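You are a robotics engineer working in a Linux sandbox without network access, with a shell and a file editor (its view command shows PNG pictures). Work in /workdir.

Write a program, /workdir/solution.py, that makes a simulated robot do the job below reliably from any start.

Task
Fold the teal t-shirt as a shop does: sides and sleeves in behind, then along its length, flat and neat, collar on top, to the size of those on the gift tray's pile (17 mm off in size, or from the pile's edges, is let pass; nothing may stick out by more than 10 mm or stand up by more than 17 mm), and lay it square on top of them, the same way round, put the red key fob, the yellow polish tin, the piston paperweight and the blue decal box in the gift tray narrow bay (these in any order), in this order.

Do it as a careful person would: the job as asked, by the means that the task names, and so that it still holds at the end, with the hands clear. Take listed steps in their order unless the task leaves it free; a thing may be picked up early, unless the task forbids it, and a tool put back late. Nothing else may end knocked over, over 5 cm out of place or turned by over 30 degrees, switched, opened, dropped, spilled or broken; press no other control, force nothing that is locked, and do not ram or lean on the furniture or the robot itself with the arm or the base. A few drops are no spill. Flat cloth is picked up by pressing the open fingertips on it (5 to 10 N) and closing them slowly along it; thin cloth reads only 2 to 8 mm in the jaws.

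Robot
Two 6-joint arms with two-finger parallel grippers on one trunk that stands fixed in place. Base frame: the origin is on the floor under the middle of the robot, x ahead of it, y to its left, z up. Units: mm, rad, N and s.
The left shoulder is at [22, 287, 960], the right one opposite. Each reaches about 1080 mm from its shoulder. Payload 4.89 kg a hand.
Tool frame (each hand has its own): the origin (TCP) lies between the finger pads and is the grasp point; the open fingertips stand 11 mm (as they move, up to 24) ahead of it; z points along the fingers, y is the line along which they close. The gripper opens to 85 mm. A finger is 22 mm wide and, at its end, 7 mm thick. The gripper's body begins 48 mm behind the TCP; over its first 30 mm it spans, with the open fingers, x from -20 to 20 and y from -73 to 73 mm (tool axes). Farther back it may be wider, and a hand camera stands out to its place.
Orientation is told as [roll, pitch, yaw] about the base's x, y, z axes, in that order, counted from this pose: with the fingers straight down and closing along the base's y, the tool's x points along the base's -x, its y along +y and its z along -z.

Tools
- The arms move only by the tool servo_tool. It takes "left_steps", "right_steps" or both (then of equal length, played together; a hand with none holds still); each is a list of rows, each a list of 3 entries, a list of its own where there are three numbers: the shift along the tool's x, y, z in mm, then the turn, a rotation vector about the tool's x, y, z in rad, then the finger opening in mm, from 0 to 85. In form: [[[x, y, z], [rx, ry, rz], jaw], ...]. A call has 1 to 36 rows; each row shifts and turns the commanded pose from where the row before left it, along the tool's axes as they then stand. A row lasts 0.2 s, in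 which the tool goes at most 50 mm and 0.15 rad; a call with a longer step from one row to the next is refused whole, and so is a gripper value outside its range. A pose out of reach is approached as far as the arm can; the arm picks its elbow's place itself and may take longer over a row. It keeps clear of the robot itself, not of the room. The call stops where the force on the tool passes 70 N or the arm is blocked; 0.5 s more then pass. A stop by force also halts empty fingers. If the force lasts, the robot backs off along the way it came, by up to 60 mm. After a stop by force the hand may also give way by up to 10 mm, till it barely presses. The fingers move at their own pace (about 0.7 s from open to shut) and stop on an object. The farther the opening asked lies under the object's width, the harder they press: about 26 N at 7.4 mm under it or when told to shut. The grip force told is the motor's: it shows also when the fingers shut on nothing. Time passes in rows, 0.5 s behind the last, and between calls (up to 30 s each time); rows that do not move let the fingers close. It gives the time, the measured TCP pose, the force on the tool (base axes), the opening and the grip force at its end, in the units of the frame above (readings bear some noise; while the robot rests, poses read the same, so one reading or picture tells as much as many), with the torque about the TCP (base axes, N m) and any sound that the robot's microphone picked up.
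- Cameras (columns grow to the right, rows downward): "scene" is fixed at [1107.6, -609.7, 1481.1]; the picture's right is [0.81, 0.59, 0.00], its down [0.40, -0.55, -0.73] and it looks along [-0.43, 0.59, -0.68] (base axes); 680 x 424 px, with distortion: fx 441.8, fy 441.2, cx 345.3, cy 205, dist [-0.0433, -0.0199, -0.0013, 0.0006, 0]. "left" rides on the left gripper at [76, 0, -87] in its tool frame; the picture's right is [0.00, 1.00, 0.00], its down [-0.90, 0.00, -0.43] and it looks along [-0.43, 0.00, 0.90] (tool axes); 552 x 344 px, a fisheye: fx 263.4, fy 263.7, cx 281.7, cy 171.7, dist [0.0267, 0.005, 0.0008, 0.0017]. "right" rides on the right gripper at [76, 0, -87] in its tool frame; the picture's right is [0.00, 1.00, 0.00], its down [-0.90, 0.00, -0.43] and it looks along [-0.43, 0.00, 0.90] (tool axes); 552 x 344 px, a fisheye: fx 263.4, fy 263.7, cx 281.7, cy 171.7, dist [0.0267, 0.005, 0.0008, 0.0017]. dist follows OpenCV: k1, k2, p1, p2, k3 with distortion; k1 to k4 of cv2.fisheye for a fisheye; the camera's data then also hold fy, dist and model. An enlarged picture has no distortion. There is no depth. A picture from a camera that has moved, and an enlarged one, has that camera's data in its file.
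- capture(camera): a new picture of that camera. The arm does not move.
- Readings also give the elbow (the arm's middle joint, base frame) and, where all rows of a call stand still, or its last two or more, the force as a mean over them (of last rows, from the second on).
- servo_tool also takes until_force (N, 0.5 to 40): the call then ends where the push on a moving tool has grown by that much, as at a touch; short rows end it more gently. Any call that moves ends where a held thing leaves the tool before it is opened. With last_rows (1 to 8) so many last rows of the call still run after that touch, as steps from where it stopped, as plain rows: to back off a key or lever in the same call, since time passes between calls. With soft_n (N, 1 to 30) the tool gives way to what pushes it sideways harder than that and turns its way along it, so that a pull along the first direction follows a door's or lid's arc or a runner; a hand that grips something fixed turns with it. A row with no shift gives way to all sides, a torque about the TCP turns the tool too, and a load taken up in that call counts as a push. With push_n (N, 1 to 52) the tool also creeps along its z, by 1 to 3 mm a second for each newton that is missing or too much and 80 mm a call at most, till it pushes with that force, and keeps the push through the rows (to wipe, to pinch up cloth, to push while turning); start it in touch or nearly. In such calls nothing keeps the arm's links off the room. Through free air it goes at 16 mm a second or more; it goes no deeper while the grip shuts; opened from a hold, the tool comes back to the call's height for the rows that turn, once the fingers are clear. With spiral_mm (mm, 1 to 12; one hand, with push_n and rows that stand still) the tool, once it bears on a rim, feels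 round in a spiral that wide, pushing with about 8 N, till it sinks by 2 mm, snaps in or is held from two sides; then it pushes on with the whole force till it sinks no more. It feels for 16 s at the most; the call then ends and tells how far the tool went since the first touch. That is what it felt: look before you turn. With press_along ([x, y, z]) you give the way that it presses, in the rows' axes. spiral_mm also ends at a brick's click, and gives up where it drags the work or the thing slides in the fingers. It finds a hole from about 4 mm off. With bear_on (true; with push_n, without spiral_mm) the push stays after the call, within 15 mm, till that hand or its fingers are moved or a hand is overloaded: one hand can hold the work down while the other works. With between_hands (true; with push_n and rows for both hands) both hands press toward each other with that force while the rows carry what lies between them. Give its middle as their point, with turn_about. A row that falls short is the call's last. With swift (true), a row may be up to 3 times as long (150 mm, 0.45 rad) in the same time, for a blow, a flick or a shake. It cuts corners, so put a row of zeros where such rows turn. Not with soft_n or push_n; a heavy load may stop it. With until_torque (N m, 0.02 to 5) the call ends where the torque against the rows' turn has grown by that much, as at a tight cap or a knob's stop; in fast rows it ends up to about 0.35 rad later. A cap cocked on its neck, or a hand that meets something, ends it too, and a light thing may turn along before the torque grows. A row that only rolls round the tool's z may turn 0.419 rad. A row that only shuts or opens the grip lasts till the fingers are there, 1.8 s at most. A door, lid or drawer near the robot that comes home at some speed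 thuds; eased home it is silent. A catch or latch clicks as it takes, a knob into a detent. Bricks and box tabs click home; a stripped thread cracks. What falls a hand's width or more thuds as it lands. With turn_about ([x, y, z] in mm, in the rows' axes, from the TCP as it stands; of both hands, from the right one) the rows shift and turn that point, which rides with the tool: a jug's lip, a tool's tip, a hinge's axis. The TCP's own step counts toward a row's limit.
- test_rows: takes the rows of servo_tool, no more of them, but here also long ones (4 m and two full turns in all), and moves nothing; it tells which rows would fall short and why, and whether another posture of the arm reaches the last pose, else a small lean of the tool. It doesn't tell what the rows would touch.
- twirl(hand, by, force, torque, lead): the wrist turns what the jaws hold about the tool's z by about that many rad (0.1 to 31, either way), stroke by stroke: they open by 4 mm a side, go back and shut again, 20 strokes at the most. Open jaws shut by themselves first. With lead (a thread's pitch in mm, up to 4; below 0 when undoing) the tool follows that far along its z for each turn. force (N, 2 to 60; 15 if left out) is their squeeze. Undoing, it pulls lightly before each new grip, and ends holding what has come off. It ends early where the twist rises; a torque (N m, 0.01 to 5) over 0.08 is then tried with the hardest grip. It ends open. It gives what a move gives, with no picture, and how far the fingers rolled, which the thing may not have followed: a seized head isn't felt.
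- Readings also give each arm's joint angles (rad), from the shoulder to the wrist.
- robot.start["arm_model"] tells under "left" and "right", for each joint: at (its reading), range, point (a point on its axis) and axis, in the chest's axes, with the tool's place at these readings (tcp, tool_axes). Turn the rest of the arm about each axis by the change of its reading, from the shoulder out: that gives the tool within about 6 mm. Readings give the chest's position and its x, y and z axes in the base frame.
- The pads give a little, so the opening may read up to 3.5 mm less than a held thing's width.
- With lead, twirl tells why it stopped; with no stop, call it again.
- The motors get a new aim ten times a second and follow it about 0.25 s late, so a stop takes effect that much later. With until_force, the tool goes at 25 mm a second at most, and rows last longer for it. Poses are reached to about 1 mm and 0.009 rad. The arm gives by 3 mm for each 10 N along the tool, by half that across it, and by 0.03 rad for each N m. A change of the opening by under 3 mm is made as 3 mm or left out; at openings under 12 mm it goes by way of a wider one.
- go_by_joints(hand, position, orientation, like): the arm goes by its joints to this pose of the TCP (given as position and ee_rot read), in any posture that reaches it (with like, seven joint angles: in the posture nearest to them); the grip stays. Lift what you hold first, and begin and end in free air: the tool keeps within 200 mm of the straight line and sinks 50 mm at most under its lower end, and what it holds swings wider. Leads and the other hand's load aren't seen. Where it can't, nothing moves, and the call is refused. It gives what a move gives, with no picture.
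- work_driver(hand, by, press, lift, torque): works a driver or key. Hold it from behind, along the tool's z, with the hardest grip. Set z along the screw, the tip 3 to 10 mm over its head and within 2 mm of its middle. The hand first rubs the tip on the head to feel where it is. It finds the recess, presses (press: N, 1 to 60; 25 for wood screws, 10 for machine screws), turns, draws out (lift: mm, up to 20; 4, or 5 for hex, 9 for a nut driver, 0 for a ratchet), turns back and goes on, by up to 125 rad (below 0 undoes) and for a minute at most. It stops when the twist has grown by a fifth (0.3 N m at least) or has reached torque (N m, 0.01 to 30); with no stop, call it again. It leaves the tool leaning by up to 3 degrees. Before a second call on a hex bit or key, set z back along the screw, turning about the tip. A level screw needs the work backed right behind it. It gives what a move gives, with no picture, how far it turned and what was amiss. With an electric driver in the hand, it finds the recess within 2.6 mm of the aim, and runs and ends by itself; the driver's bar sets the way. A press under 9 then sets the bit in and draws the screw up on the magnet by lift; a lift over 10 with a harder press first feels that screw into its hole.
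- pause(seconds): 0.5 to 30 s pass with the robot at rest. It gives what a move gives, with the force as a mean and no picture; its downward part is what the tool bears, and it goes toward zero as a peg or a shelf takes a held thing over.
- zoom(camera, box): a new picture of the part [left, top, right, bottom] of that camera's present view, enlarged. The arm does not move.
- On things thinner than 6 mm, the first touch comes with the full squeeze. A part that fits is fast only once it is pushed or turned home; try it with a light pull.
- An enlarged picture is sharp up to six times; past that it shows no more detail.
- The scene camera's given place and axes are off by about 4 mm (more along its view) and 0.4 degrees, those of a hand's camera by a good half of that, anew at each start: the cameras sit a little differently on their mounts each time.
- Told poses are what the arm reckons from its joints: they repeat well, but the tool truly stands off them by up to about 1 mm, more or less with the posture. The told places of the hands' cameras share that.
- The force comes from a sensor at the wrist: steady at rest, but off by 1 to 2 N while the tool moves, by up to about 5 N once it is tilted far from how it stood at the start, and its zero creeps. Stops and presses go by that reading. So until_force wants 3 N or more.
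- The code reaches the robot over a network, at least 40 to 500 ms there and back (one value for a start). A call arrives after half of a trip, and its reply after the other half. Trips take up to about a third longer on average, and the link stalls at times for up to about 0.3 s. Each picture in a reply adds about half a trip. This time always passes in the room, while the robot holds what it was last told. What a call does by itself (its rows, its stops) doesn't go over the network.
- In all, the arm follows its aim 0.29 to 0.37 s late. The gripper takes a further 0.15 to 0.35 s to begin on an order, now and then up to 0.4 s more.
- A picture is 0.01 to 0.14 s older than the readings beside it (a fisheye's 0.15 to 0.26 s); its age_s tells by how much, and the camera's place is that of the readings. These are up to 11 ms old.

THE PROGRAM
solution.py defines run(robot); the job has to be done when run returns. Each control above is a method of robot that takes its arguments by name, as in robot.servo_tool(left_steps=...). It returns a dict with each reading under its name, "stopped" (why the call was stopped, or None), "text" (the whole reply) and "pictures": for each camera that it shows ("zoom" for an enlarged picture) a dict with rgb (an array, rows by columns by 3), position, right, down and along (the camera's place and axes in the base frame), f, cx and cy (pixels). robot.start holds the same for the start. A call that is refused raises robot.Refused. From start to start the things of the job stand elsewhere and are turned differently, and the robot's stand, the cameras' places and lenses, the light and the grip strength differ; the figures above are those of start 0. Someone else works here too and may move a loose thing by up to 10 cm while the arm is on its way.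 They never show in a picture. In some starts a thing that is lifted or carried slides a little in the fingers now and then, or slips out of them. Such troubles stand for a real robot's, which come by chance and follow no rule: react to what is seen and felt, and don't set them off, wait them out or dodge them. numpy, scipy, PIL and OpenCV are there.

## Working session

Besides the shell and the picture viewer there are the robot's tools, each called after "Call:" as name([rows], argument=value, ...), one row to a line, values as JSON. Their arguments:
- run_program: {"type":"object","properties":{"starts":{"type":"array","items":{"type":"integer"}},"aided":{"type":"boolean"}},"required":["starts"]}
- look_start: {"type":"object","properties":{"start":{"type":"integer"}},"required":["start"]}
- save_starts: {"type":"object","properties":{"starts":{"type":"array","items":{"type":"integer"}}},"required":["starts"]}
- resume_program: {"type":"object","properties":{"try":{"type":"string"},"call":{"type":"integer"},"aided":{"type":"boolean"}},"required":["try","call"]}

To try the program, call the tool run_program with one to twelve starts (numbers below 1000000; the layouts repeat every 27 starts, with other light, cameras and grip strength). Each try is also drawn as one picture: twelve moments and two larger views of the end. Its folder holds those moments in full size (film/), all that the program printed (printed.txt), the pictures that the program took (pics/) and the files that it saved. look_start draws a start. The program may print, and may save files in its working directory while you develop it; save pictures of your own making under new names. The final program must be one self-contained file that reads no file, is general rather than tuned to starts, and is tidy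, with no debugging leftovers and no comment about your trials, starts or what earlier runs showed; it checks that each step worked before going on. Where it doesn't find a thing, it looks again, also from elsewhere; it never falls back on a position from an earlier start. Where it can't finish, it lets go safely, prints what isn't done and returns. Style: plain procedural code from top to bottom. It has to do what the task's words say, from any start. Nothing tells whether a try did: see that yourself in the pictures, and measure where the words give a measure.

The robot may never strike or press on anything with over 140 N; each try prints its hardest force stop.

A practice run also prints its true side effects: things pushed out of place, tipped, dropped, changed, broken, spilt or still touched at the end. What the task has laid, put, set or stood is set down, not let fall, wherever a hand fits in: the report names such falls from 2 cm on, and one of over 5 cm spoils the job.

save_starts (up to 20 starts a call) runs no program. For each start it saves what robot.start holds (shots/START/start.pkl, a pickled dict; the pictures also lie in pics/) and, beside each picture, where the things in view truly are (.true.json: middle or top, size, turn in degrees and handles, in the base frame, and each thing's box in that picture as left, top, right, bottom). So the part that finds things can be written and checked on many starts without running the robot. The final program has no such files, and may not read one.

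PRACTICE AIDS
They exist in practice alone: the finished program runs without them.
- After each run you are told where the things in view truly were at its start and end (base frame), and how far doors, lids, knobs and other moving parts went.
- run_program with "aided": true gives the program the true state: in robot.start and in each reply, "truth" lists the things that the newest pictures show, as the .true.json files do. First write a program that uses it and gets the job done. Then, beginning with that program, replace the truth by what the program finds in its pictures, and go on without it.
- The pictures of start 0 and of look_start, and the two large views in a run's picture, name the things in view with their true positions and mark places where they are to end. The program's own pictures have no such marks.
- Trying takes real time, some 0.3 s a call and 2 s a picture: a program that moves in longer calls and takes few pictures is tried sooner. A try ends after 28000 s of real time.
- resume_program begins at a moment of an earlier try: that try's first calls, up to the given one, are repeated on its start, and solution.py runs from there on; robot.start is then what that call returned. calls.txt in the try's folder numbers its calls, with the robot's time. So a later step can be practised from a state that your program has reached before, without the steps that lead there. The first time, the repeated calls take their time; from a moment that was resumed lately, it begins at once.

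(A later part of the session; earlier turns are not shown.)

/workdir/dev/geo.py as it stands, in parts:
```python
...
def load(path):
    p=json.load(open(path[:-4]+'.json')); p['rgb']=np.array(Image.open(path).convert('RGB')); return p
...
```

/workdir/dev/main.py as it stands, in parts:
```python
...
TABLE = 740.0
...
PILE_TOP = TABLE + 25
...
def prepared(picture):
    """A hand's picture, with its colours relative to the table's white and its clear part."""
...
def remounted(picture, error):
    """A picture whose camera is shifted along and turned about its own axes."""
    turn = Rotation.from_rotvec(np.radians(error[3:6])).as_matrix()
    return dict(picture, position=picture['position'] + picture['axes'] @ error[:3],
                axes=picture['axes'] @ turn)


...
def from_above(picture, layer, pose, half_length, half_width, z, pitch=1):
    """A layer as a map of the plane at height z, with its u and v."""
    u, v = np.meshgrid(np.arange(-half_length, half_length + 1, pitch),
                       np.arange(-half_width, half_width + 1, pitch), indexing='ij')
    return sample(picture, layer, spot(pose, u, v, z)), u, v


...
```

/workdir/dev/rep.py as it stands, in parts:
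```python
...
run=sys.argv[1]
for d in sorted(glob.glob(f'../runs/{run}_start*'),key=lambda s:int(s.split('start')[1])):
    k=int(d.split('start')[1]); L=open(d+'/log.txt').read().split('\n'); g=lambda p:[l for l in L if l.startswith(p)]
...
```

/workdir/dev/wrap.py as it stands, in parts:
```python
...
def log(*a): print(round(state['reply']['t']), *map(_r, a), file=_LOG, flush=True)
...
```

Call:
run_program(starts=[0,1,3,5,6,7,8,13,17,20,21,23], aided=true)

```text
start 0: the program ran to its end; ended at 272 s after 110 calls; force stops 0; side effects: none; picture: runs/017_start0/film.png
truly, at the start (base frame, mm): teal t-shirt middle [913.0, 400.0, 742.0], its own corners (two of the hem, then the upper outer ends) [[700.0, 589.0, 742.0], [666.0, 258.0, 742.0], [1002.0, 138.0, 743.0], [1052.0, 640.0, 743.0]], the middle of its top edge [1115.0, 380.0, 742.0], 100% lying open; red key fob middle [891.0, -275.0, 748.0], turned -64.0 degrees; gift tray narrow bay top [743.0, -38.0, 744.0], turned -96.0 degrees; yellow polish tin middle [774.0, -271.0, 751.0], turned 122.0 degrees; piston paperweight middle [677.0, -259.0, 759.0], turned 171.0 degrees; blue decal box middle [815.0, -373.0, 750.0], turned -17.0 degrees
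truly, at the end (base frame, mm): teal t-shirt middle [925.0, -52.0, 776.0], its own corners (two of the hem, then the upper outer ends) [[1025.0, -41.0, 773.0], [1028.0, -89.0, 769.0], [970.0, -7.0, 784.0], [978.0, -30.0, 774.0]], the middle of its top edge [1034.0, -69.0, 768.0], 28% lying open; red key fob middle [737.0, -121.0, 752.0], turned -96.0 degrees; gift tray narrow bay top [742.0, -37.0, 744.0], turned -96.0 degrees; yellow polish tin middle [745.0, -4.0, 755.0], turned 117.0 degrees; piston paperweight middle [754.0, 68.0, 763.0], turned 164.0 degrees; blue decal box middle [737.0, -66.0, 754.0], turned -97.0 degrees

start 1: the program ran to its end; ended at 260 s after 100 calls; force stops 0; side effects: none; picture: runs/017_start1/film.png
truly, at the start (base frame, mm): teal t-shirt middle [882.0, 374.0, 742.0], its own corners (two of the hem, then the upper outer ends) [[686.0, 581.0, 742.0], [623.0, 254.0, 742.0], [947.0, 104.0, 743.0], [1042.0, 600.0, 743.0]], the middle of its top edge [1081.0, 335.0, 742.0], 100% lying open; red key fob middle [912.0, -321.0, 748.0], turned -43.0 degrees; gift tray narrow bay top [691.0, -116.0, 744.0], turned -87.0 degrees; yellow polish tin middle [721.0, -355.0, 751.0], turned 69.0 degrees; piston paperweight middle [670.0, -445.0, 759.0], turned -108.0 degrees; blue decal box middle [828.0, -350.0, 750.0], turned -64.0 degrees
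truly, at the end (base frame, mm): teal t-shirt middle [877.0, -104.0, 776.0], its own corners (two of the hem, then the upper outer ends) [[947.0, -92.0, 778.0], [980.0, -137.0, 769.0], [919.0, -55.0, 788.0], [936.0, -121.0, 774.0]], the middle of its top edge [986.0, -98.0, 767.0], 27% lying open; red key fob middle [701.0, -211.0, 752.0], turned -88.0 degrees; gift tray narrow bay top [691.0, -116.0, 744.0], turned -87.0 degrees; yellow polish tin middle [689.0, -88.0, 755.0], turned 72.0 degrees; piston paperweight middle [686.0, -13.0, 763.0], turned -105.0 degrees; blue decal box middle [693.0, -153.0, 754.0], turned -87.0 degrees

start 3: the program ran to its end; ended at 286 s after 118 calls; force stops 0; side effects: none; picture: runs/017_start3/film.png
truly, at the start (base frame, mm): teal t-shirt middle [962.0, 338.0, 742.0], its own corners (two of the hem, then the upper outer ends) [[751.0, 530.0, 742.0], [713.0, 199.0, 742.0], [1047.0, 75.0, 743.0], [1105.0, 576.0, 743.0]], the middle of its top edge [1164.0, 315.0, 742.0], 100% lying open; red key fob middle [901.0, -319.0, 748.0], turned 127.0 degrees; gift tray narrow bay top [807.0, -96.0, 744.0], turned -93.0 degrees; yellow polish tin middle [705.0, -327.0, 751.0], turned 15.0 degrees; piston paperweight middle [757.0, -420.0, 759.0], turned -101.0 degrees; blue decal box middle [911.0, -430.0, 750.0], turned -126.0 degrees
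truly, at the end (base frame, mm): teal t-shirt middle [998.0, -103.0, 776.0], its own corners (two of the hem, then the upper outer ends) [[1093.0, -105.0, 776.0], [1090.0, -119.0, 777.0], [1032.0, -45.0, 780.0], [1039.0, -116.0, 770.0]], the middle of its top edge [1107.0, -109.0, 771.0], 26% lying open; red key fob middle [800.0, -179.0, 752.0], turned 87.0 degrees; gift tray narrow bay top [809.0, -96.0, 744.0], turned -93.0 degrees; yellow polish tin middle [811.0, -58.0, 755.0], turned 12.0 degrees; piston paperweight middle [817.0, 8.0, 763.0], turned -100.0 degrees; blue decal box middle [810.0, -125.0, 754.0], turned -94.0 degrees

start 5: the program ran to its end; ended at 222 s after 100 calls; force stops 0; side effects: none; picture: runs/017_start5/film.png
truly, at the start (base frame, mm): teal t-shirt middle [843.0, 369.0, 742.0], its own corners (two of the hem, then the upper outer ends) [[609.0, 532.0, 742.0], [615.0, 199.0, 742.0], [962.0, 119.0, 743.0], [953.0, 623.0, 743.0]], the middle of its top edge [1046.0, 373.0, 742.0], 100% lying open; red key fob middle [839.0, -318.0, 748.0], turned -106.0 degrees; gift tray narrow bay top [698.0, -108.0, 744.0], turned -88.0 degrees; yellow polish tin middle [736.0, -318.0, 751.0], turned 96.0 degrees; piston paperweight middle [661.0, -372.0, 759.0], turned -21.0 degrees; blue decal box middle [775.0, -435.0, 750.0], turned 139.0 degrees
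truly, at the end (base frame, mm): teal t-shirt middle [881.0, -99.0, 777.0], its own corners (two of the hem, then the upper outer ends) [[983.0, -81.0, 769.0], [984.0, -122.0, 769.0], [912.0, -40.0, 780.0], [921.0, -138.0, 773.0]], the middle of its top edge [991.0, -89.0, 768.0], 26% lying open; red key fob middle [705.0, -201.0, 752.0], turned -88.0 degrees; gift tray narrow bay top [698.0, -108.0, 744.0], turned -88.0 degrees; yellow polish tin middle [697.0, -80.0, 755.0], turned 98.0 degrees; piston paperweight middle [696.0, -5.0, 763.0], turned -20.0 degrees; blue decal box middle [698.0, -146.0, 754.0], turned 92.0 degrees

start 6: the program ran to its end; ended at 264 s after 116 calls; force stops 0; side effects: none; picture: runs/017_start6/film.png
truly, at the start (base frame, mm): teal t-shirt middle [877.0, 521.0, 742.0], its own corners (two of the hem, then the upper outer ends) [[643.0, 685.0, 742.0], [646.0, 352.0, 742.0], [993.0, 269.0, 743.0], [989.0, 774.0, 743.0]], the middle of its top edge [1079.0, 522.0, 742.0], 100% lying open; red key fob middle [926.0, -183.0, 748.0], turned 99.0 degrees; gift tray narrow bay top [763.0, 61.0, 744.0], turned -90.0 degrees; yellow polish tin middle [649.0, -153.0, 751.0], turned 140.0 degrees; piston paperweight middle [735.0, -177.0, 759.0], turned -135.0 degrees; blue decal box middle [853.0, -312.0, 750.0], turned -103.0 degrees; gift tray middle [918.0, 60.0, 751.0], turned -90.0 degrees; folded teal t-shirt middle [961.0, 61.0, 754.0], turned -91.0 degrees
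truly, at the end (base frame, mm): teal t-shirt middle [946.0, 62.0, 777.0], its own corners (two of the hem, then the upper outer ends) [[1043.0, 72.0, 773.0], [1018.0, 44.0, 786.0], [980.0, 115.0, 783.0], [978.0, 36.0, 780.0]], the middle of its top edge [1052.0, 55.0, 769.0], 26% lying open; red key fob middle [758.0, -27.0, 752.0], turned 89.0 degrees; gift tray narrow bay top [762.0, 61.0, 744.0], turned -91.0 degrees; yellow polish tin middle [763.0, 95.0, 755.0], turned 142.0 degrees; piston paperweight middle [771.0, 164.0, 763.0], turned -136.0 degrees; blue decal box middle [763.0, 30.0, 754.0], turned -91.0 degrees

start 7: the program ran to its end; ended at 248 s after 100 calls; force stops 0; side effects: none; picture: runs/017_start7/film.png
truly, at the start (base frame, mm): teal t-shirt middle [892.0, 386.0, 742.0], its own corners (two of the hem, then the upper outer ends) [[673.0, 568.0, 742.0], [649.0, 236.0, 742.0], [988.0, 126.0, 743.0], [1025.0, 629.0, 743.0]], the middle of its top edge [1094.0, 371.0, 742.0], 100% lying open; red key fob middle [902.0, -242.0, 748.0], turned -65.0 degrees; gift tray narrow bay top [741.0, -51.0, 744.0], turned -90.0 degrees; yellow polish tin middle [710.0, -287.0, 751.0], turned -20.0 degrees; piston paperweight middle [706.0, -384.0, 759.0], turned 70.0 degrees; blue decal box middle [867.0, -333.0, 750.0], turned -103.0 degrees; gift tray middle [897.0, -52.0, 751.0], turned -90.0 degrees
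truly, at the end (base frame, mm): teal t-shirt middle [929.0, -46.0, 776.0], its own corners (two of the hem, then the upper outer ends) [[1023.0, -26.0, 778.0], [1023.0, -69.0, 776.0], [972.0, 6.0, 780.0], [982.0, -50.0, 770.0]], the middle of its top edge [1042.0, -47.0, 766.0], 27% lying open; red key fob middle [744.0, -139.0, 752.0], turned -90.0 degrees; gift tray narrow bay top [741.0, -51.0, 744.0], turned -90.0 degrees; yellow polish tin middle [740.0, -21.0, 755.0], turned -20.0 degrees; piston paperweight middle [744.0, 53.0, 763.0], turned 69.0 degrees; blue decal box middle [742.0, -84.0, 754.0], turned -91.0 degrees

start 8: the program ran to its end; ended at 254 s after 108 calls; force stops 0; side effects: none; picture: runs/017_start8/film.png
truly, at the start (base frame, mm): teal t-shirt middle [889.0, 436.0, 742.0], its own corners (two of the hem, then the upper outer ends) [[675.0, 626.0, 742.0], [641.0, 295.0, 742.0], [976.0, 173.0, 743.0], [1029.0, 675.0, 743.0]], the middle of its top edge [1090.0, 415.0, 742.0], 100% lying open; red key fob middle [817.0, -199.0, 748.0], turned 2.0 degrees; gift tray narrow bay top [691.0, -1.0, 744.0], turned -90.0 degrees; yellow polish tin middle [691.0, -217.0, 751.0], turned -83.0 degrees; piston paperweight middle [715.0, -303.0, 759.0], turned -123.0 degrees; blue decal box middle [852.0, -286.0, 750.0], turned -167.0 degrees
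truly, at the end (base frame, mm): teal t-shirt middle [882.0, 2.0, 776.0], its own corners (two of the hem, then the upper outer ends) [[981.0, 29.0, 769.0], [964.0, -13.0, 774.0], [926.0, 62.0, 779.0], [960.0, -31.0, 776.0]], the middle of its top edge [994.0, 3.0, 766.0], 27% lying open; red key fob middle [687.0, -93.0, 752.0], turned 90.0 degrees; gift tray narrow bay top [691.0, -1.0, 744.0], turned -90.0 degrees; yellow polish tin middle [693.0, 29.0, 755.0], turned -79.0 degrees; piston paperweight middle [696.0, 103.0, 763.0], turned -124.0 degrees; blue decal box middle [691.0, -37.0, 754.0], turned -91.0 degrees

start 13: the program ran to its end; ended at 295 s after 119 calls; force stops 0; side effects: none; picture: runs/017_start13/film.png
truly, at the start (base frame, mm): teal t-shirt middle [884.0, 294.0, 742.0], its own corners (two of the hem, then the upper outer ends) [[680.0, 493.0, 742.0], [630.0, 164.0, 742.0], [960.0, 27.0, 743.0], [1035.0, 526.0, 743.0]], the middle of its top edge [1085.0, 264.0, 742.0], 100% lying open; red key fob middle [654.0, -385.0, 748.0], turned -13.0 degrees; gift tray narrow bay top [769.0, -139.0, 744.0], turned -97.0 degrees; yellow polish tin middle [645.0, -287.0, 751.0], turned 166.0 degrees; piston paperweight middle [677.0, -513.0, 759.0], turned 1.0 degrees; blue decal box middle [920.0, -424.0, 750.0], turned -70.0 degrees; gift tray middle [923.0, -158.0, 751.0], turned -97.0 degrees; folded teal t-shirt middle [966.0, -163.0, 754.0], turned -98.0 degrees
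truly, at the end (base frame, mm): teal t-shirt middle [953.0, -160.0, 776.0], its own corners (two of the hem, then the upper outer ends) [[1059.0, -146.0, 769.0], [1052.0, -189.0, 773.0], [998.0, -116.0, 782.0], [993.0, -198.0, 774.0]], the middle of its top edge [1061.0, -172.0, 771.0], 28% lying open; red key fob middle [763.0, -232.0, 752.0], turned -97.0 degrees; gift tray narrow bay top [769.0, -140.0, 744.0], turned -97.0 degrees; yellow polish tin middle [772.0, -111.0, 755.0], turned 160.0 degrees; piston paperweight middle [784.0, -37.0, 763.0], turned -2.0 degrees; blue decal box middle [765.0, -175.0, 754.0], turned -96.0 degrees

start 17: the program ran to its end; ended at 258 s after 112 calls; force stops 0; side effects: none; picture: runs/017_start17/film.png
truly, at the start (base frame, mm): teal t-shirt middle [865.0, 413.0, 742.0], its own corners (two of the hem, then the upper outer ends) [[627.0, 570.0, 742.0], [640.0, 238.0, 742.0], [990.0, 166.0, 743.0], [970.0, 670.0, 743.0]], the middle of its top edge [1068.0, 421.0, 742.0], 100% lying open; red key fob middle [755.0, -250.0, 748.0], turned -164.0 degrees; gift tray narrow bay top [776.0, -53.0, 744.0], turned -90.0 degrees; yellow polish tin middle [646.0, -287.0, 751.0], turned -89.0 degrees; piston paperweight middle [789.0, -341.0, 759.0], turned -79.0 degrees; blue decal box middle [837.0, -419.0, 750.0], turned 118.0 degrees
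truly, at the end (base frame, mm): teal t-shirt middle [964.0, -48.0, 776.0], its own corners (two of the hem, then the upper outer ends) [[1062.0, -30.0, 774.0], [1067.0, -65.0, 773.0], [994.0, 10.0, 778.0], [1004.0, -84.0, 773.0]], the middle of its top edge [1076.0, -47.0, 771.0], 26% lying open; red key fob middle [785.0, -130.0, 752.0], turned -90.0 degrees; gift tray narrow bay top [778.0, -53.0, 744.0], turned -90.0 degrees; yellow polish tin middle [779.0, -13.0, 755.0], turned -90.0 degrees; piston paperweight middle [781.0, 52.0, 763.0], turned -80.0 degrees; blue decal box middle [779.0, -78.0, 754.0], turned 89.0 degrees

start 20: the program ran to its end; ended at 249 s after 118 calls; force stops 0; side effects: yellow polish tin was let fall 3 cm into its place; picture: runs/017_start20/film.png
truly, at the start (base frame, mm): teal t-shirt middle [962.0, 443.0, 742.0], its own corners (two of the hem, then the upper outer ends) [[739.0, 621.0, 742.0], [722.0, 288.0, 742.0], [1064.0, 185.0, 743.0], [1089.0, 689.0, 743.0]], the middle of its top edge [1165.0, 432.0, 742.0], 100% lying open; red key fob middle [950.0, -273.0, 748.0], turned -138.0 degrees; gift tray narrow bay top [795.0, -64.0, 744.0], turned -84.0 degrees; yellow polish tin middle [837.0, -273.0, 751.0], turned -144.0 degrees; piston paperweight middle [747.0, -362.0, 759.0], turned 17.0 degrees; blue decal box middle [889.0, -363.0, 750.0], turned -3.0 degrees
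truly, at the end (base frame, mm): teal t-shirt middle [977.0, -37.0, 775.0], its own corners (two of the hem, then the upper outer ends) [[1061.0, -17.0, 782.0], [1076.0, -53.0, 772.0], [1041.0, -10.0, 775.0], [1030.0, -31.0, 770.0]], the middle of its top edge [1083.0, -38.0, 773.0], 29% lying open; red key fob middle [805.0, -98.0, 759.0], turned -83.0 degrees; gift tray narrow bay top [790.0, -47.0, 744.0], turned -86.0 degrees; yellow polish tin middle [786.0, 21.0, 755.0], turned -139.0 degrees; piston paperweight middle [781.0, 69.0, 763.0], turned 17.0 degrees; blue decal box middle [792.0, -43.0, 754.0], turned -83.0 degrees
Not quite done: the folded t-shirt is 23 mm off the size or edges of the pile.

start 21: the program ran to its end; ended at 302 s after 125 calls; force stops 0; side effects: none; picture: runs/017_start21/film.png
truly, at the start (base frame, mm): teal t-shirt middle [847.0, 446.0, 742.0], its own corners (two of the hem, then the upper outer ends) [[615.0, 612.0, 742.0], [615.0, 279.0, 742.0], [961.0, 193.0, 743.0], [961.0, 698.0, 743.0]], the middle of its top edge [1049.0, 446.0, 742.0], 100% lying open; red key fob middle [837.0, -283.0, 748.0], turned 172.0 degrees; gift tray narrow bay top [719.0, -53.0, 744.0], turned -90.0 degrees; yellow polish tin middle [698.0, -267.0, 751.0], turned -52.0 degrees; piston paperweight middle [695.0, -406.0, 759.0], turned -178.0 degrees; blue decal box middle [781.0, -400.0, 750.0], turned -142.0 degrees
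truly, at the end (base frame, mm): teal t-shirt middle [902.0, -51.0, 777.0], its own corners (two of the hem, then the upper outer ends) [[1007.0, -44.0, 774.0], [991.0, -67.0, 777.0], [925.0, 7.0, 781.0], [924.0, -106.0, 774.0]], the middle of its top edge [1015.0, -46.0, 774.0], 26% lying open; red key fob middle [715.0, -129.0, 752.0], turned 91.0 degrees; gift tray narrow bay top [719.0, -53.0, 744.0], turned -90.0 degrees; yellow polish tin middle [718.0, -11.0, 755.0], turned -59.0 degrees; piston paperweight middle [720.0, 52.0, 763.0], turned -177.0 degrees; blue decal box middle [720.0, -72.0, 754.0], turned -90.0 degrees

start 23: the program ran to its end; ended at 236 s after 100 calls; force stops 0; side effects: none; picture: runs/017_start23/film.png
truly, at the start (base frame, mm): teal t-shirt middle [889.0, 470.0, 742.0], its own corners (two of the hem, then the upper outer ends) [[641.0, 611.0, 742.0], [677.0, 280.0, 742.0], [1031.0, 232.0, 743.0], [975.0, 733.0, 742.0]], the middle of its top edge [1091.0, 493.0, 742.0], 100% lying open; red key fob middle [850.0, -178.0, 748.0], turned -95.0 degrees; gift tray narrow bay top [691.0, 23.0, 744.0], turned -93.0 degrees; yellow polish tin middle [652.0, -200.0, 751.0], turned 108.0 degrees; piston paperweight middle [648.0, -294.0, 759.0], turned 59.0 degrees; blue decal box middle [778.0, -347.0, 750.0], turned -154.0 degrees; gift tray middle [847.0, 15.0, 751.0], turned -93.0 degrees
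truly, at the end (base frame, mm): teal t-shirt middle [875.0, 15.0, 776.0], its own corners (two of the hem, then the upper outer ends) [[978.0, 39.0, 770.0], [970.0, -21.0, 770.0], [915.0, 77.0, 780.0], [911.0, -17.0, 772.0]], the middle of its top edge [990.0, 9.0, 766.0], 27% lying open; red key fob middle [692.0, -61.0, 752.0], turned -93.0 degrees; gift tray narrow bay top [691.0, 23.0, 744.0], turned -93.0 degrees; yellow polish tin middle [694.0, 59.0, 755.0], turned 105.0 degrees; piston paperweight middle [700.0, 127.0, 763.0], turned 58.0 degrees; blue decal box middle [691.0, -5.0, 754.0], turned -94.0 degrees
```

```bash
cd /workdir/runs; cut -c1-200 017_start20/log.txt | grep -v "  pic"; grep -h calib 017_start*/log.txt
```

```text
4 find gift t [946.3, -52.2, 6.1] 1.0 err [-2.8, -4.4, 0.1]
5 find gift t [946.3, -52.1, 6.1] 1.0 err [-2.8, -4.4, 0.1]
8 find gift t [951.1, -52.1, 6.1] 1.0 err [2.0, -4.3, 0.1]
13 find gift t [943.7, -46.9, 6.2] 1.0 err [-5.5, 0.9, 0.2]
13 calib right [2.03, 1.42, -3.1, -0.13, 0.17, 0.07]
14 find t-shir [729.4, 451.9, -3.0] 1.0 err [-1.1, -2.6, -0.1]
16 find t-shir [729.4, 451.9, -3.1] 1.0 err [-1.1, -2.6, -0.2]
19 find t-shir [732.2, 448.6, -3.0] 0.98 err [1.7, -5.9, -0.1]
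24 find t-shir [730.2, 457.0, -3.1] 1.0 err [-0.3, 2.5, -0.2]
24 calib left [1.16, 1.94, 1.08, -0.19, 0.0, 0.07]
27 find t-shir [734.2, 454.3, -3.2] 1.0 err [3.7, -0.2, -0.3]
27 table_edge 697.24 call 19 gap 85.1
32 feel left True [783.3, 431.4, 753.3] [0.5, -0.1, 2.2]
39 find t-shir [662.1, 225.3, 28.0] 0.8 err [-46.9, 1.3, -4.9]
39 bring_in_reach [662.1, 225.3, 28.0] call 25 gap 85.1
47 feel left True [1046.9, 335.6, 766.4] [-0.8, -0.3, 2.3]
48 feel right True [711.2, 151.4, 765.9] [-0.4, -1.4, 0.5]
51 gaps [4.9, 3.0] call 30
58 gaps [4.9, 2.7] call 31
68 gaps [4.6, 2.7] call 33
69 gaps [4.6, 2.7] call 34
73 fold_sides [766.3, 272.4, 6.6] call 35 gap 85.1
74 find gift t [950.3, -47.9, 6.1] 1.0 err [1.1, -0.1, 0.1]
74 find pile [994.0, -41.6, 6.2] 1.0 err [2.1, 1.7, 0.2]
74 see_tray [[950.3, -47.9, 6.1], [994.0, -41.6, 6.1]] call 37 gap 85.1
80 feel right False [750.4, -69.5, 773.2] [0.1, -1.0, 0.8]
85 slide_tray [908.8, -41.5, 6.1] call 41 gap 25.8
88 find gift t [907.4, -41.0, 6.4] 0.97 err [-0.8, -0.2, 0.4]
88 find pile [952.2, -34.9, 6.3] 1.0 err [1.3, 1.4, 0.3]
88 see_tray [[907.4, -41.0, 6.4], [952.2, -34.9, 6.4]] call 43 gap 85.1
90 cloth u -89 215 v -91 89 widths 112 180 178 176 175 172 170 168
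90 see_strip [756.4, 270.9, 6.5] call 45 {'corners': [[661.0, 160.0, 616.0], [980.0, 216.0, 753.0], [954.0, 378.0, 743.0], [686.0, 352.0, 735.0]], 'top_z': 762.0, 'own_corners': [[698.0, 266.0, 596.0]
97 feel left True [749.9, 327.9, 761.4] [-0.1, -2.4, 2.3]
99 feel right True [762.5, 214.3, 761.2] [-0.4, -1.1, 2.6]
103 gaps [7.2, 7.6] call 50
107 gaps [6.8, 7.2] call 51
112 gaps [6.8, 7.2] call 52
117 gaps [6.8, 7.2] call 53
122 fold_onto_pile None call 54 gap 70.3
142 pat_flat None call 57 gap 70.3
144 cloth u -122 100 v -117 90 widths 177 177 178 187 194 201 205 202
144 check_shirt None call 59 {'corners': [[850.0, -139.0, 774.0], [1036.0, -146.0, 771.0], [1032.0, 58.0, 782.0], [833.0, 41.0, 778.0]], 'top_z': 796.0, 'own_corners': [[1023.0, -19.0, 782.0], [1040.0
149 feel right False [708.7, -63.5, 773.2] [-0.5, -0.7, 0.9]
154 slide_tray [950.3, -47.9, 6.4] call 63 gap 25.8
157 find gift t [950.5, -46.0, 6.9] 1.0 err [0.6, -0.9, -0.1]
160 find red ke [947.2, -270.4, -47.3] 0.91 err [-2.8, 2.6, 0.7]
160 find piston [745.8, -362.7, 6.9] 1.0 err [-1.2, -0.7, 79.9]
160 find blue d [889.3, -363.6, 87.3] 1.0 err [0.3, -0.6, 0.3]
160 find yellow [836.9, -273.0, 7.0] 1.0 err [-0.1, -0.0, 61.0]
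160 survey {'red key fob': [947.2, -270.4, -47.3], 'piston paperweight': [745.8, -362.7, 6.9], 'blue decal box': [889.3, -363.6, 87.3], 'yellow polish tin': [836.9, -273.0, 7.0]} call 67 gap 85.1
163 find piston [745.6, -360.7, 6.9] 0.59 err [-1.4, 1.3, 79.9]
163 find red ke [949.3, -269.2, -47.2] 0.86 err [-0.7, 3.8, 0.8]
163 find blue d [901.3, -363.1, 87.8] 0.26 err [12.3, -0.1, 0.8]
163 find yellow [837.9, -271.8, 6.6] 0.62 err [0.9, 1.2, 60.6]
163 free_slot [784.2, 38.7, 6.9] call 69 gap 85.1
163 plan_grip [[745.6, -360.7, 0.0], 0, 12] call 69 gap 85.1
166 feel right False [745.8, -361.0, 780.4] [-0.7, -1.1, 1.1]
168 pick_up 41.35 call 72 gap 42.2
175 feel right True [784.6, 38.8, 784.4] [-0.6, -1.0, 0.7]
177 put_in_bay None call 75 gap 51.3
178 find piston [785.5, 39.9, 6.9] 1.0 err [0.5, -0.1, 72.9]
178 stow None call 77 gap 85.1
181 find yellow [837.4, -273.8, 7.4] 1.0 err [0.4, -0.8, 61.4]
181 find red ke [948.3, -271.3, -47.3] 0.91 err [-1.7, 1.7, 0.7]
181 find piston [887.4, 80.4, 6.9] 0.46 err [102.4, 40.4, 72.9]
181 find blue d [889.9, -365.3, 87.0] 0.9 err [0.9, -2.3, 0.0]
181 free_slot [786.2, 21.9, 6.9] call 79 gap 85.1
181 plan_grip [[837.4, -273.8, 0.0], 0, 12] call 79 gap 85.1
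184 feel right False [836.1, -273.7, 766.9] [-0.2, -1.2, 0.3]
188 pick_up None call 83 gap 73.3
189 find yellow [888.5, -284.6, 7.9] 1.0 err [1.5, -0.6, 58.9]
191 find yellow [887.9, -284.1, 7.8] 1.0 err [0.9, -0.1, 58.8]
191 find red ke [947.2, -270.0, -47.2] 0.92 err [-2.8, 3.0, 0.8]
191 find piston [965.8, 89.8, 6.9] 0.44 err [180.8, 49.8, 72.9]
191 find blue d [888.9, -363.8, 86.9] 1.0 err [-0.1, -0.8, -0.1]
191 free_slot [786.2, 21.9, 6.9] call 87 gap 85.1
191 plan_grip [[887.9, -284.1, 0.0], 0, 12] call 87 gap 85.1
194 feel right False [886.8, -284.2, 766.8] [-0.4, -0.5, 0.5]
196 pick_up 25.55 call 90 gap 52.8
201 feel right True [785.9, 21.6, 803.1] [0.0, -1.7, 1.1]
203 put_in_bay None call 93 gap 62.3
205 find yellow [788.5, 21.7, 7.0] 1.0 err [2.5, 0.7, 56.0]
205 stow None call 95 gap 85.1
208 find blue d [888.4, -362.7, 87.4] 1.0 err [-0.6, 0.3, 0.4]
208 find red ke [947.1, -268.2, -46.7] 0.92 err [-2.9, 4.8, 1.3]
208 find piston [766.0, -74.2, 6.9] -0.0 err [-15.0, -143.2, 79.9]
208 find yellow [859.7, 16.3, 7.0] 0.0 err [73.7, -4.7, 56.0]
208 free_slot [794.1, -43.7, 6.9] call 97 gap 85.1
208 plan_grip [[888.4, -362.7, 87.4], 0, 12] call 97 gap 85.1
213 feel right False [889.2, -361.8, 768.4] [-0.1, -1.1, 0.5]
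214 pick_up 28.28 call 100 gap 33.4
223 feel right True [794.2, -43.4, 772.7] [-0.6, -1.2, 0.7]
226 put_in_bay None call 103 gap 42.9
227 find blue d [793.8, -42.1, 6.7] 0.97 err [1.8, 0.9, -0.3]
227 stow None call 105 gap 85.1
229 find red ke [946.7, -270.3, -47.4] 0.94 err [-3.3, 2.7, 0.6]
229 find piston [766.0, -74.2, 6.9] 0.0 err [-15.0, -143.2, 79.9]
229 find blue d [799.9, -31.3, -84.2] 0.37 err [7.9, 11.7, -91.2]
229 find yellow [831.5, 49.1, 7.0] 0.0 err [45.5, 28.1, 56.0]
229 free_slot [800.6, -98.3, 6.9] call 107 gap 85.1
229 plan_grip [[946.7, -270.3, -47.4], 0, 12] call 107 gap 85.1
233 feel right False [945.8, -271.6, 768.1] [-0.2, -0.9, 0.3]
235 pick_up 28.28 call 110 gap 33.8
241 feel right True [801.7, -98.5, 785.1] [-0.3, -1.0, 0.3]
243 put_in_bay None call 113 gap 43.3
245 find red ke [805.6, -97.7, 6.1] 1.0 err [0.6, 0.3, -0.9]
245 stow None call 115 gap 85.1
249 END
249 {'teal t-shirt': {'centre': [977.0, -37.0, 775.0], 'corners': [[884.0, -131.0, 774.0], [1070.0, -144.0, 770.0], [1072.0, 60.0, 782.0], [873.0, 49.0, 778.0]], 'top_z': 796.0, 'own_corners': [[1061.
15 calib right [-1.08, 0.41, 1.22, -0.23, -0.11, 0.14]
29 calib left [1.5, 1.03, -3.23, -0.06, -0.11, 0.01]
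17 calib right [2.37, -2.62, 0.49, 0.03, 0.1, -0.15]
33 calib left [0.88, 0.37, -3.4, 0.07, 0.02, -0.18]
17 calib right [-0.68, 2.08, 0.71, 0.22, -0.08, -0.09]
32 calib left [0.92, 4.3, 0.94, -0.0, 0.03, -0.24]
16 calib right [1.39, 1.52, 1.13, -0.09, -0.0, -0.06]
28 calib left [0.4, 2.02, -5.38, -0.15, 0.3, -0.0]
13 calib right [2.03, 1.42, -3.1, -0.13, 0.17, 0.07]
24 calib left [1.16, 1.94, 1.08, -0.19, 0.0, 0.07]
16 calib right [0.76, 1.52, -8.83, -0.2, -0.25, -0.11]
30 calib left [-0.59, -0.71, -1.12, -0.36, 0.06, -0.02]
14 calib right [2.0, 0.52, 0.9, -0.42, -0.13, 0.02]
27 calib left [0.12, 2.77, 2.08, -0.2, -0.14, -0.0]
17 calib right [1.79, 0.15, -1.6, -0.15, -0.37, -0.0]
31 calib left [0.47, 2.04, 0.4, -0.06, 0.18, 0.02]
13 calib right [2.45, 3.21, -0.44, -0.24, 0.29, 0.12]
25 calib left [0.93, 2.3, -1.96, -0.18, -0.21, -0.14]
16 calib right [1.94, 1.62, -4.15, -0.45, -0.09, 0.16]
29 calib left [0.25, 1.13, 0.41, -0.11, 0.1, 0.13]
17 calib right [-0.19, 5.13, 1.16, -0.42, -0.15, 0.1]
32 calib left [0.86, 1.94, 0.56, -0.04, 0.02, 0.12]
16 calib right [3.4, -0.2, 3.6, -0.35, -0.09, 0.05]
29 calib left [1.95, 0.19, -2.46, -0.3, 0.08, 0.12]
```

View /workdir/runs/017_start20/film.png

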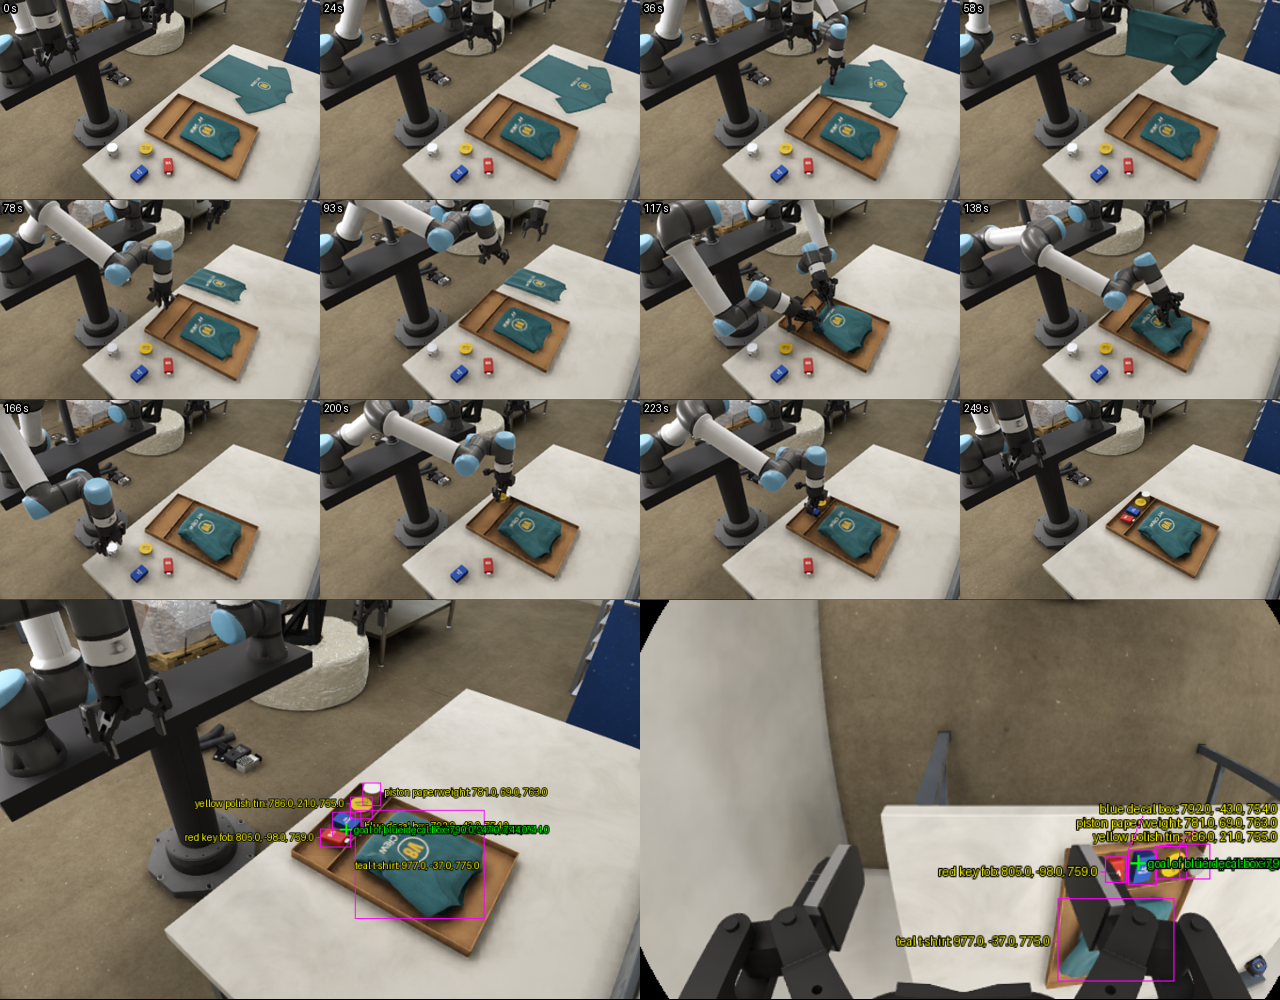

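```bash
cd /workdir/runs; for d in 017_start*; do echo "== $d"; awk '/calib left/{f=1} f' $d/log.txt | grep -E "find (t-shir|gift|pile)" | sed -E 's/^[0-9]+ find (\w).*\] ([0-9.]+) err/\1 \2/' | tr '\n' ' '; echo; grep -E "cloth u|STOP|SOUND" $d/log.txt | cut -c1-150;  grep -o "check_shirt.*top_z': [0-9]*" $d/log.txt | grep -o "top_z.*"; done
```

```text
== 017_start0
t 1.0 [2.4, 1.4, -0.3] t 0.86 [-19.6, 2.8, -1.6] g 1.0 [-0.2, 2.6, 0.1] p 1.0 [1.3, 4.1, 0.2] g 1.0 [-0.0, 1.1, -0.2] p 1.0 [1.4, 2.4, -0.1] g 1.0 [0.4, 1.0, -0.3] 
103 cloth u -141 218 v -98 83 widths 78 174 176 176 175 173 169 162
160 cloth u -120 107 v -98 93 widths 169 173 177 177 184 188 188 186
top_z': 801
== 017_start1
t 0.99 [1.7, -0.7, -0.0] t 0.97 [-4.3, 1.4, -0.6] g 1.0 [0.8, -0.8, -0.2] p 1.0 [2.2, 0.8, -0.1] g 1.0 [1.0, -0.9, -0.2] 
94 cloth u -165 221 v -97 83 widths 171 173 177 179 177 174 169 166
154 cloth u -121 104 v -95 97 widths 163 174 177 179 189 191 190 186
top_z': 794
== 017_start13
t 0.98 [3.6, 1.3, 0.0] t 0.99 [0.7, 2.0, -0.3] g 1.0 [0.5, -1.8, -0.1] p 1.0 [1.9, -0.4, 0.0] g 1.0 [-0.1, -0.5, 0.1] p 1.0 [1.4, 1.1, 0.2] g 1.0 [0.9, 0.0, 0.4] 
107 cloth u -156 219 v -100 81 widths 170 171 173 176 174 172 169 167
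169 cloth u -120 105 v -95 98 widths 168 174 177 181 187 190 192 193
198 STOP 73 stopped in row 5 (right hand): the held thing left the tool; the commanded pose is now the measured one
top_z': 794
== 017_start17
t 1.0 [1.5, 0.2, -0.1] t 0.91 [-10.9, 1.1, -0.6] g 1.0 [2.1, 1.0, -0.1] p 1.0 [3.3, 2.7, -0.1] g 1.0 [1.3, 0.1, -0.4] p 1.0 [2.8, 1.5, -0.3] g 1.0 [2.2, 0.2, -0.5] 
97 cloth u -161 222 v -95 83 widths 169 170 173 177 175 173 170 164
156 cloth u -119 107 v -87 96 widths 162 173 174 177 181 184 183 176
top_z': 796
== 017_start20
t 1.0 [3.7, -0.2, -0.3] t 0.8 [-46.9, 1.3, -4.9] g 1.0 [1.1, -0.1, 0.1] p 1.0 [2.1, 1.7, 0.2] g 0.97 [-0.8, -0.2, 0.4] p 1.0 [1.3, 1.4, 0.3] g 1.0 [0.6, -0.9, -0.1] 
90 cloth u -89 215 v -91 89 widths 112 180 178 176 175 172 170 168
144 cloth u -122 100 v -117 90 widths 177 177 178 187 194 201 205 202
top_z': 796
== 017_start21
t 1.0 [2.5, 0.8, -0.1] t 0.88 [-15.7, 2.2, -1.0] g 1.0 [-0.0, -0.4, 0.3] p 1.0 [1.1, 1.5, 0.4] g 1.0 [-0.2, -0.8, 0.3] 
90 cloth u -159 223 v -96 76 widths 161 162 165 167 167 164 160 157
149 cloth u -119 107 v -85 88 widths 166 166 169 169 170 171 171 171
192 STOP 73 stopped in row 6 (right hand): the held thing left the tool; the commanded pose is now the measured one
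229 STOP 92 stopped in row 16 (right hand): the held thing left the tool; the commanded pose is now the measured one
269 STOP 111 stopped in row 9 (right hand): the held thing left the tool; the commanded pose is now the measured one
top_z': 796
== 017_start23
t 0.99 [2.2, 0.7, -0.0] t 0.92 [-11.4, 2.3, -0.9] g 1.0 [-0.8, 0.3, -0.4] p 1.0 [0.3, 1.3, -0.3] g 1.0 [-0.6, -0.1, -0.5] 
83 cloth u -156 219 v -97 84 widths 168 169 170 172 172 170 167 166
139 cloth u -119 109 v -89 94 widths 163 168 170 175 179 180 183 180
top_z': 797
== 017_start3
t 0.99 [3.4, 0.1, 0.0] t 0.89 [-12.1, 1.5, -0.7] g 1.0 [3.1, -0.3, 0.1] p 1.0 [4.1, 1.2, 0.1] g 1.0 [2.5, -0.0, -0.0] p 1.0 [3.8, 1.6, 0.1] g 1.0 [3.2, -0.3, 0.0] 
106 cloth u -139 222 v -96 79 widths 127 168 171 173 171 168 165 160
164 cloth u -117 105 v -88 92 widths 165 171 170 174 176 179 179 177
top_z': 793
== 017_start5
t 1.0 [1.4, 0.1, 0.0] t 0.95 [-5.0, 2.8, -0.6] g 1.0 [0.0, -0.0, -0.1] p 1.0 [1.6, 1.6, 0.0] g 1.0 [-0.0, -0.1, -0.0] 
76 cloth u -160 224 v -94 82 widths 169 169 173 176 175 172 171 165
133 cloth u -120 102 v -88 94 widths 163 169 171 173 177 182 182 182
top_z': 795
== 017_start6
t 1.0 [2.0, 0.3, -0.3] t 0.86 [-23.3, 2.3, -1.8] g 1.0 [0.3, -1.4, -0.4] p 1.0 [0.4, -0.2, -0.3] g 1.0 [0.3, -1.6, -0.7] p 1.0 [0.5, -0.6, -0.6] g 1.0 [1.1, 0.7, 0.3] 
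100 cloth u -155 222 v -92 81 widths 96 165 168 171 172 170 166 159
152 cloth u -118 103 v -88 89 widths 154 164 168 169 174 177 178 176
top_z': 801
== 017_start7
t 1.0 [4.0, -0.9, -0.1] t 0.96 [-3.0, -0.1, -0.5] g 1.0 [2.1, -0.6, -0.3] p 1.0 [3.0, 0.7, -0.2] g 1.0 [1.9, -0.7, -0.3] 
87 cloth u -159 219 v -95 76 widths 170 170 171 170 169 163 162 156
146 cloth u -118 108 v -91 90 widths 159 166 168 172 175 179 180 181
top_z': 794
== 017_start8
t 1.0 [0.2, 0.7, -0.2] t 0.89 [-14.6, 2.3, -1.0] g 1.0 [0.8, -1.7, -0.4] p 1.0 [1.7, -0.4, -0.4] g 1.0 [0.7, -1.6, -0.4] 
86 cloth u -160 218 v -89 70 widths 156 157 157 157 158 157 158 158
144 cloth u -116 110 v -90 99 widths 148 159 160 166 177 182 190 187
198 STOP 82 stopped in row 6 (right hand): the held thing left the tool; the commanded pose is now the measured one
top_z': 795
```

```bash
cd /workdir/dev; cat > fin2.py <<'EOF'
import glob,sys,re
from geo import load
from main import *
run=sys.argv[1]; tag=sys.argv[2]; ims=[]; ks=sys.argv[3:]
for d in sorted(glob.glob(f'../runs/{run}_start*'),key=lambda d:int(d.split('start')[1])):
    k=d.split('start')[1]
    if ks and k not in ks: continue
    L=open(d+'/log.txt').read().split('\n'); pic=None; pile=None; mount={}
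    for l in L:
        w=l.split()
        if len(w)>3 and w[1]=='pic': pic=(w[2],int(w[3]))
        if len(w)>3 and w[1]=='calib': mount[w[2]]=np.array(eval(l[l.index('['):]))
        if len(w)>3 and w[1]=='see_tray': pile=eval(l[l.index('['):l.index(']]')+2])[1]
        if len(w)>2 and w[1]==tag:
            p=remounted(prepared(load(sorted(glob.glob(d+f'/pics/*_{pic[0]}.png'))[pic[1]])),mount[pic[0]])
            if tag=='see_strip':
                c=eval(l[l.index('['):l.index(']')+1]); im=from_above(p,p['rgb'],c,260,140,TABLE+12)[0]; box=(140-94,260-227,140+94,260+224)
            else: im=from_above(p,p['rgb'],pile,150,140,PILE_TOP+12)[0]; box=(140-94,150-114,140+94,150+114)
            im=np.ascontiguousarray(im); cv2.rectangle(im,box[:2],box[2:],(255,0,0),1)
            im=np.ascontiguousarray(im[::-1,::-1]); cv2.putText(im,k,(2,14),0,.5,(255,0,255),2); ims.append(im)
n=6 if len(ims)>4 else len(ims)
while len(ims)%n: ims.append(ims[0]*0)
cv2.imwrite('o2.png' if tag=='see_strip' else 'o.png',np.vstack([np.hstack(ims[i:i+n]) for i in range(0,len(ims),n)])[...,::-1])
EOF
python3 fin2.py 017 check_shirt; python3 fin2.py 017 see_strip
```

```text
(no output)
```

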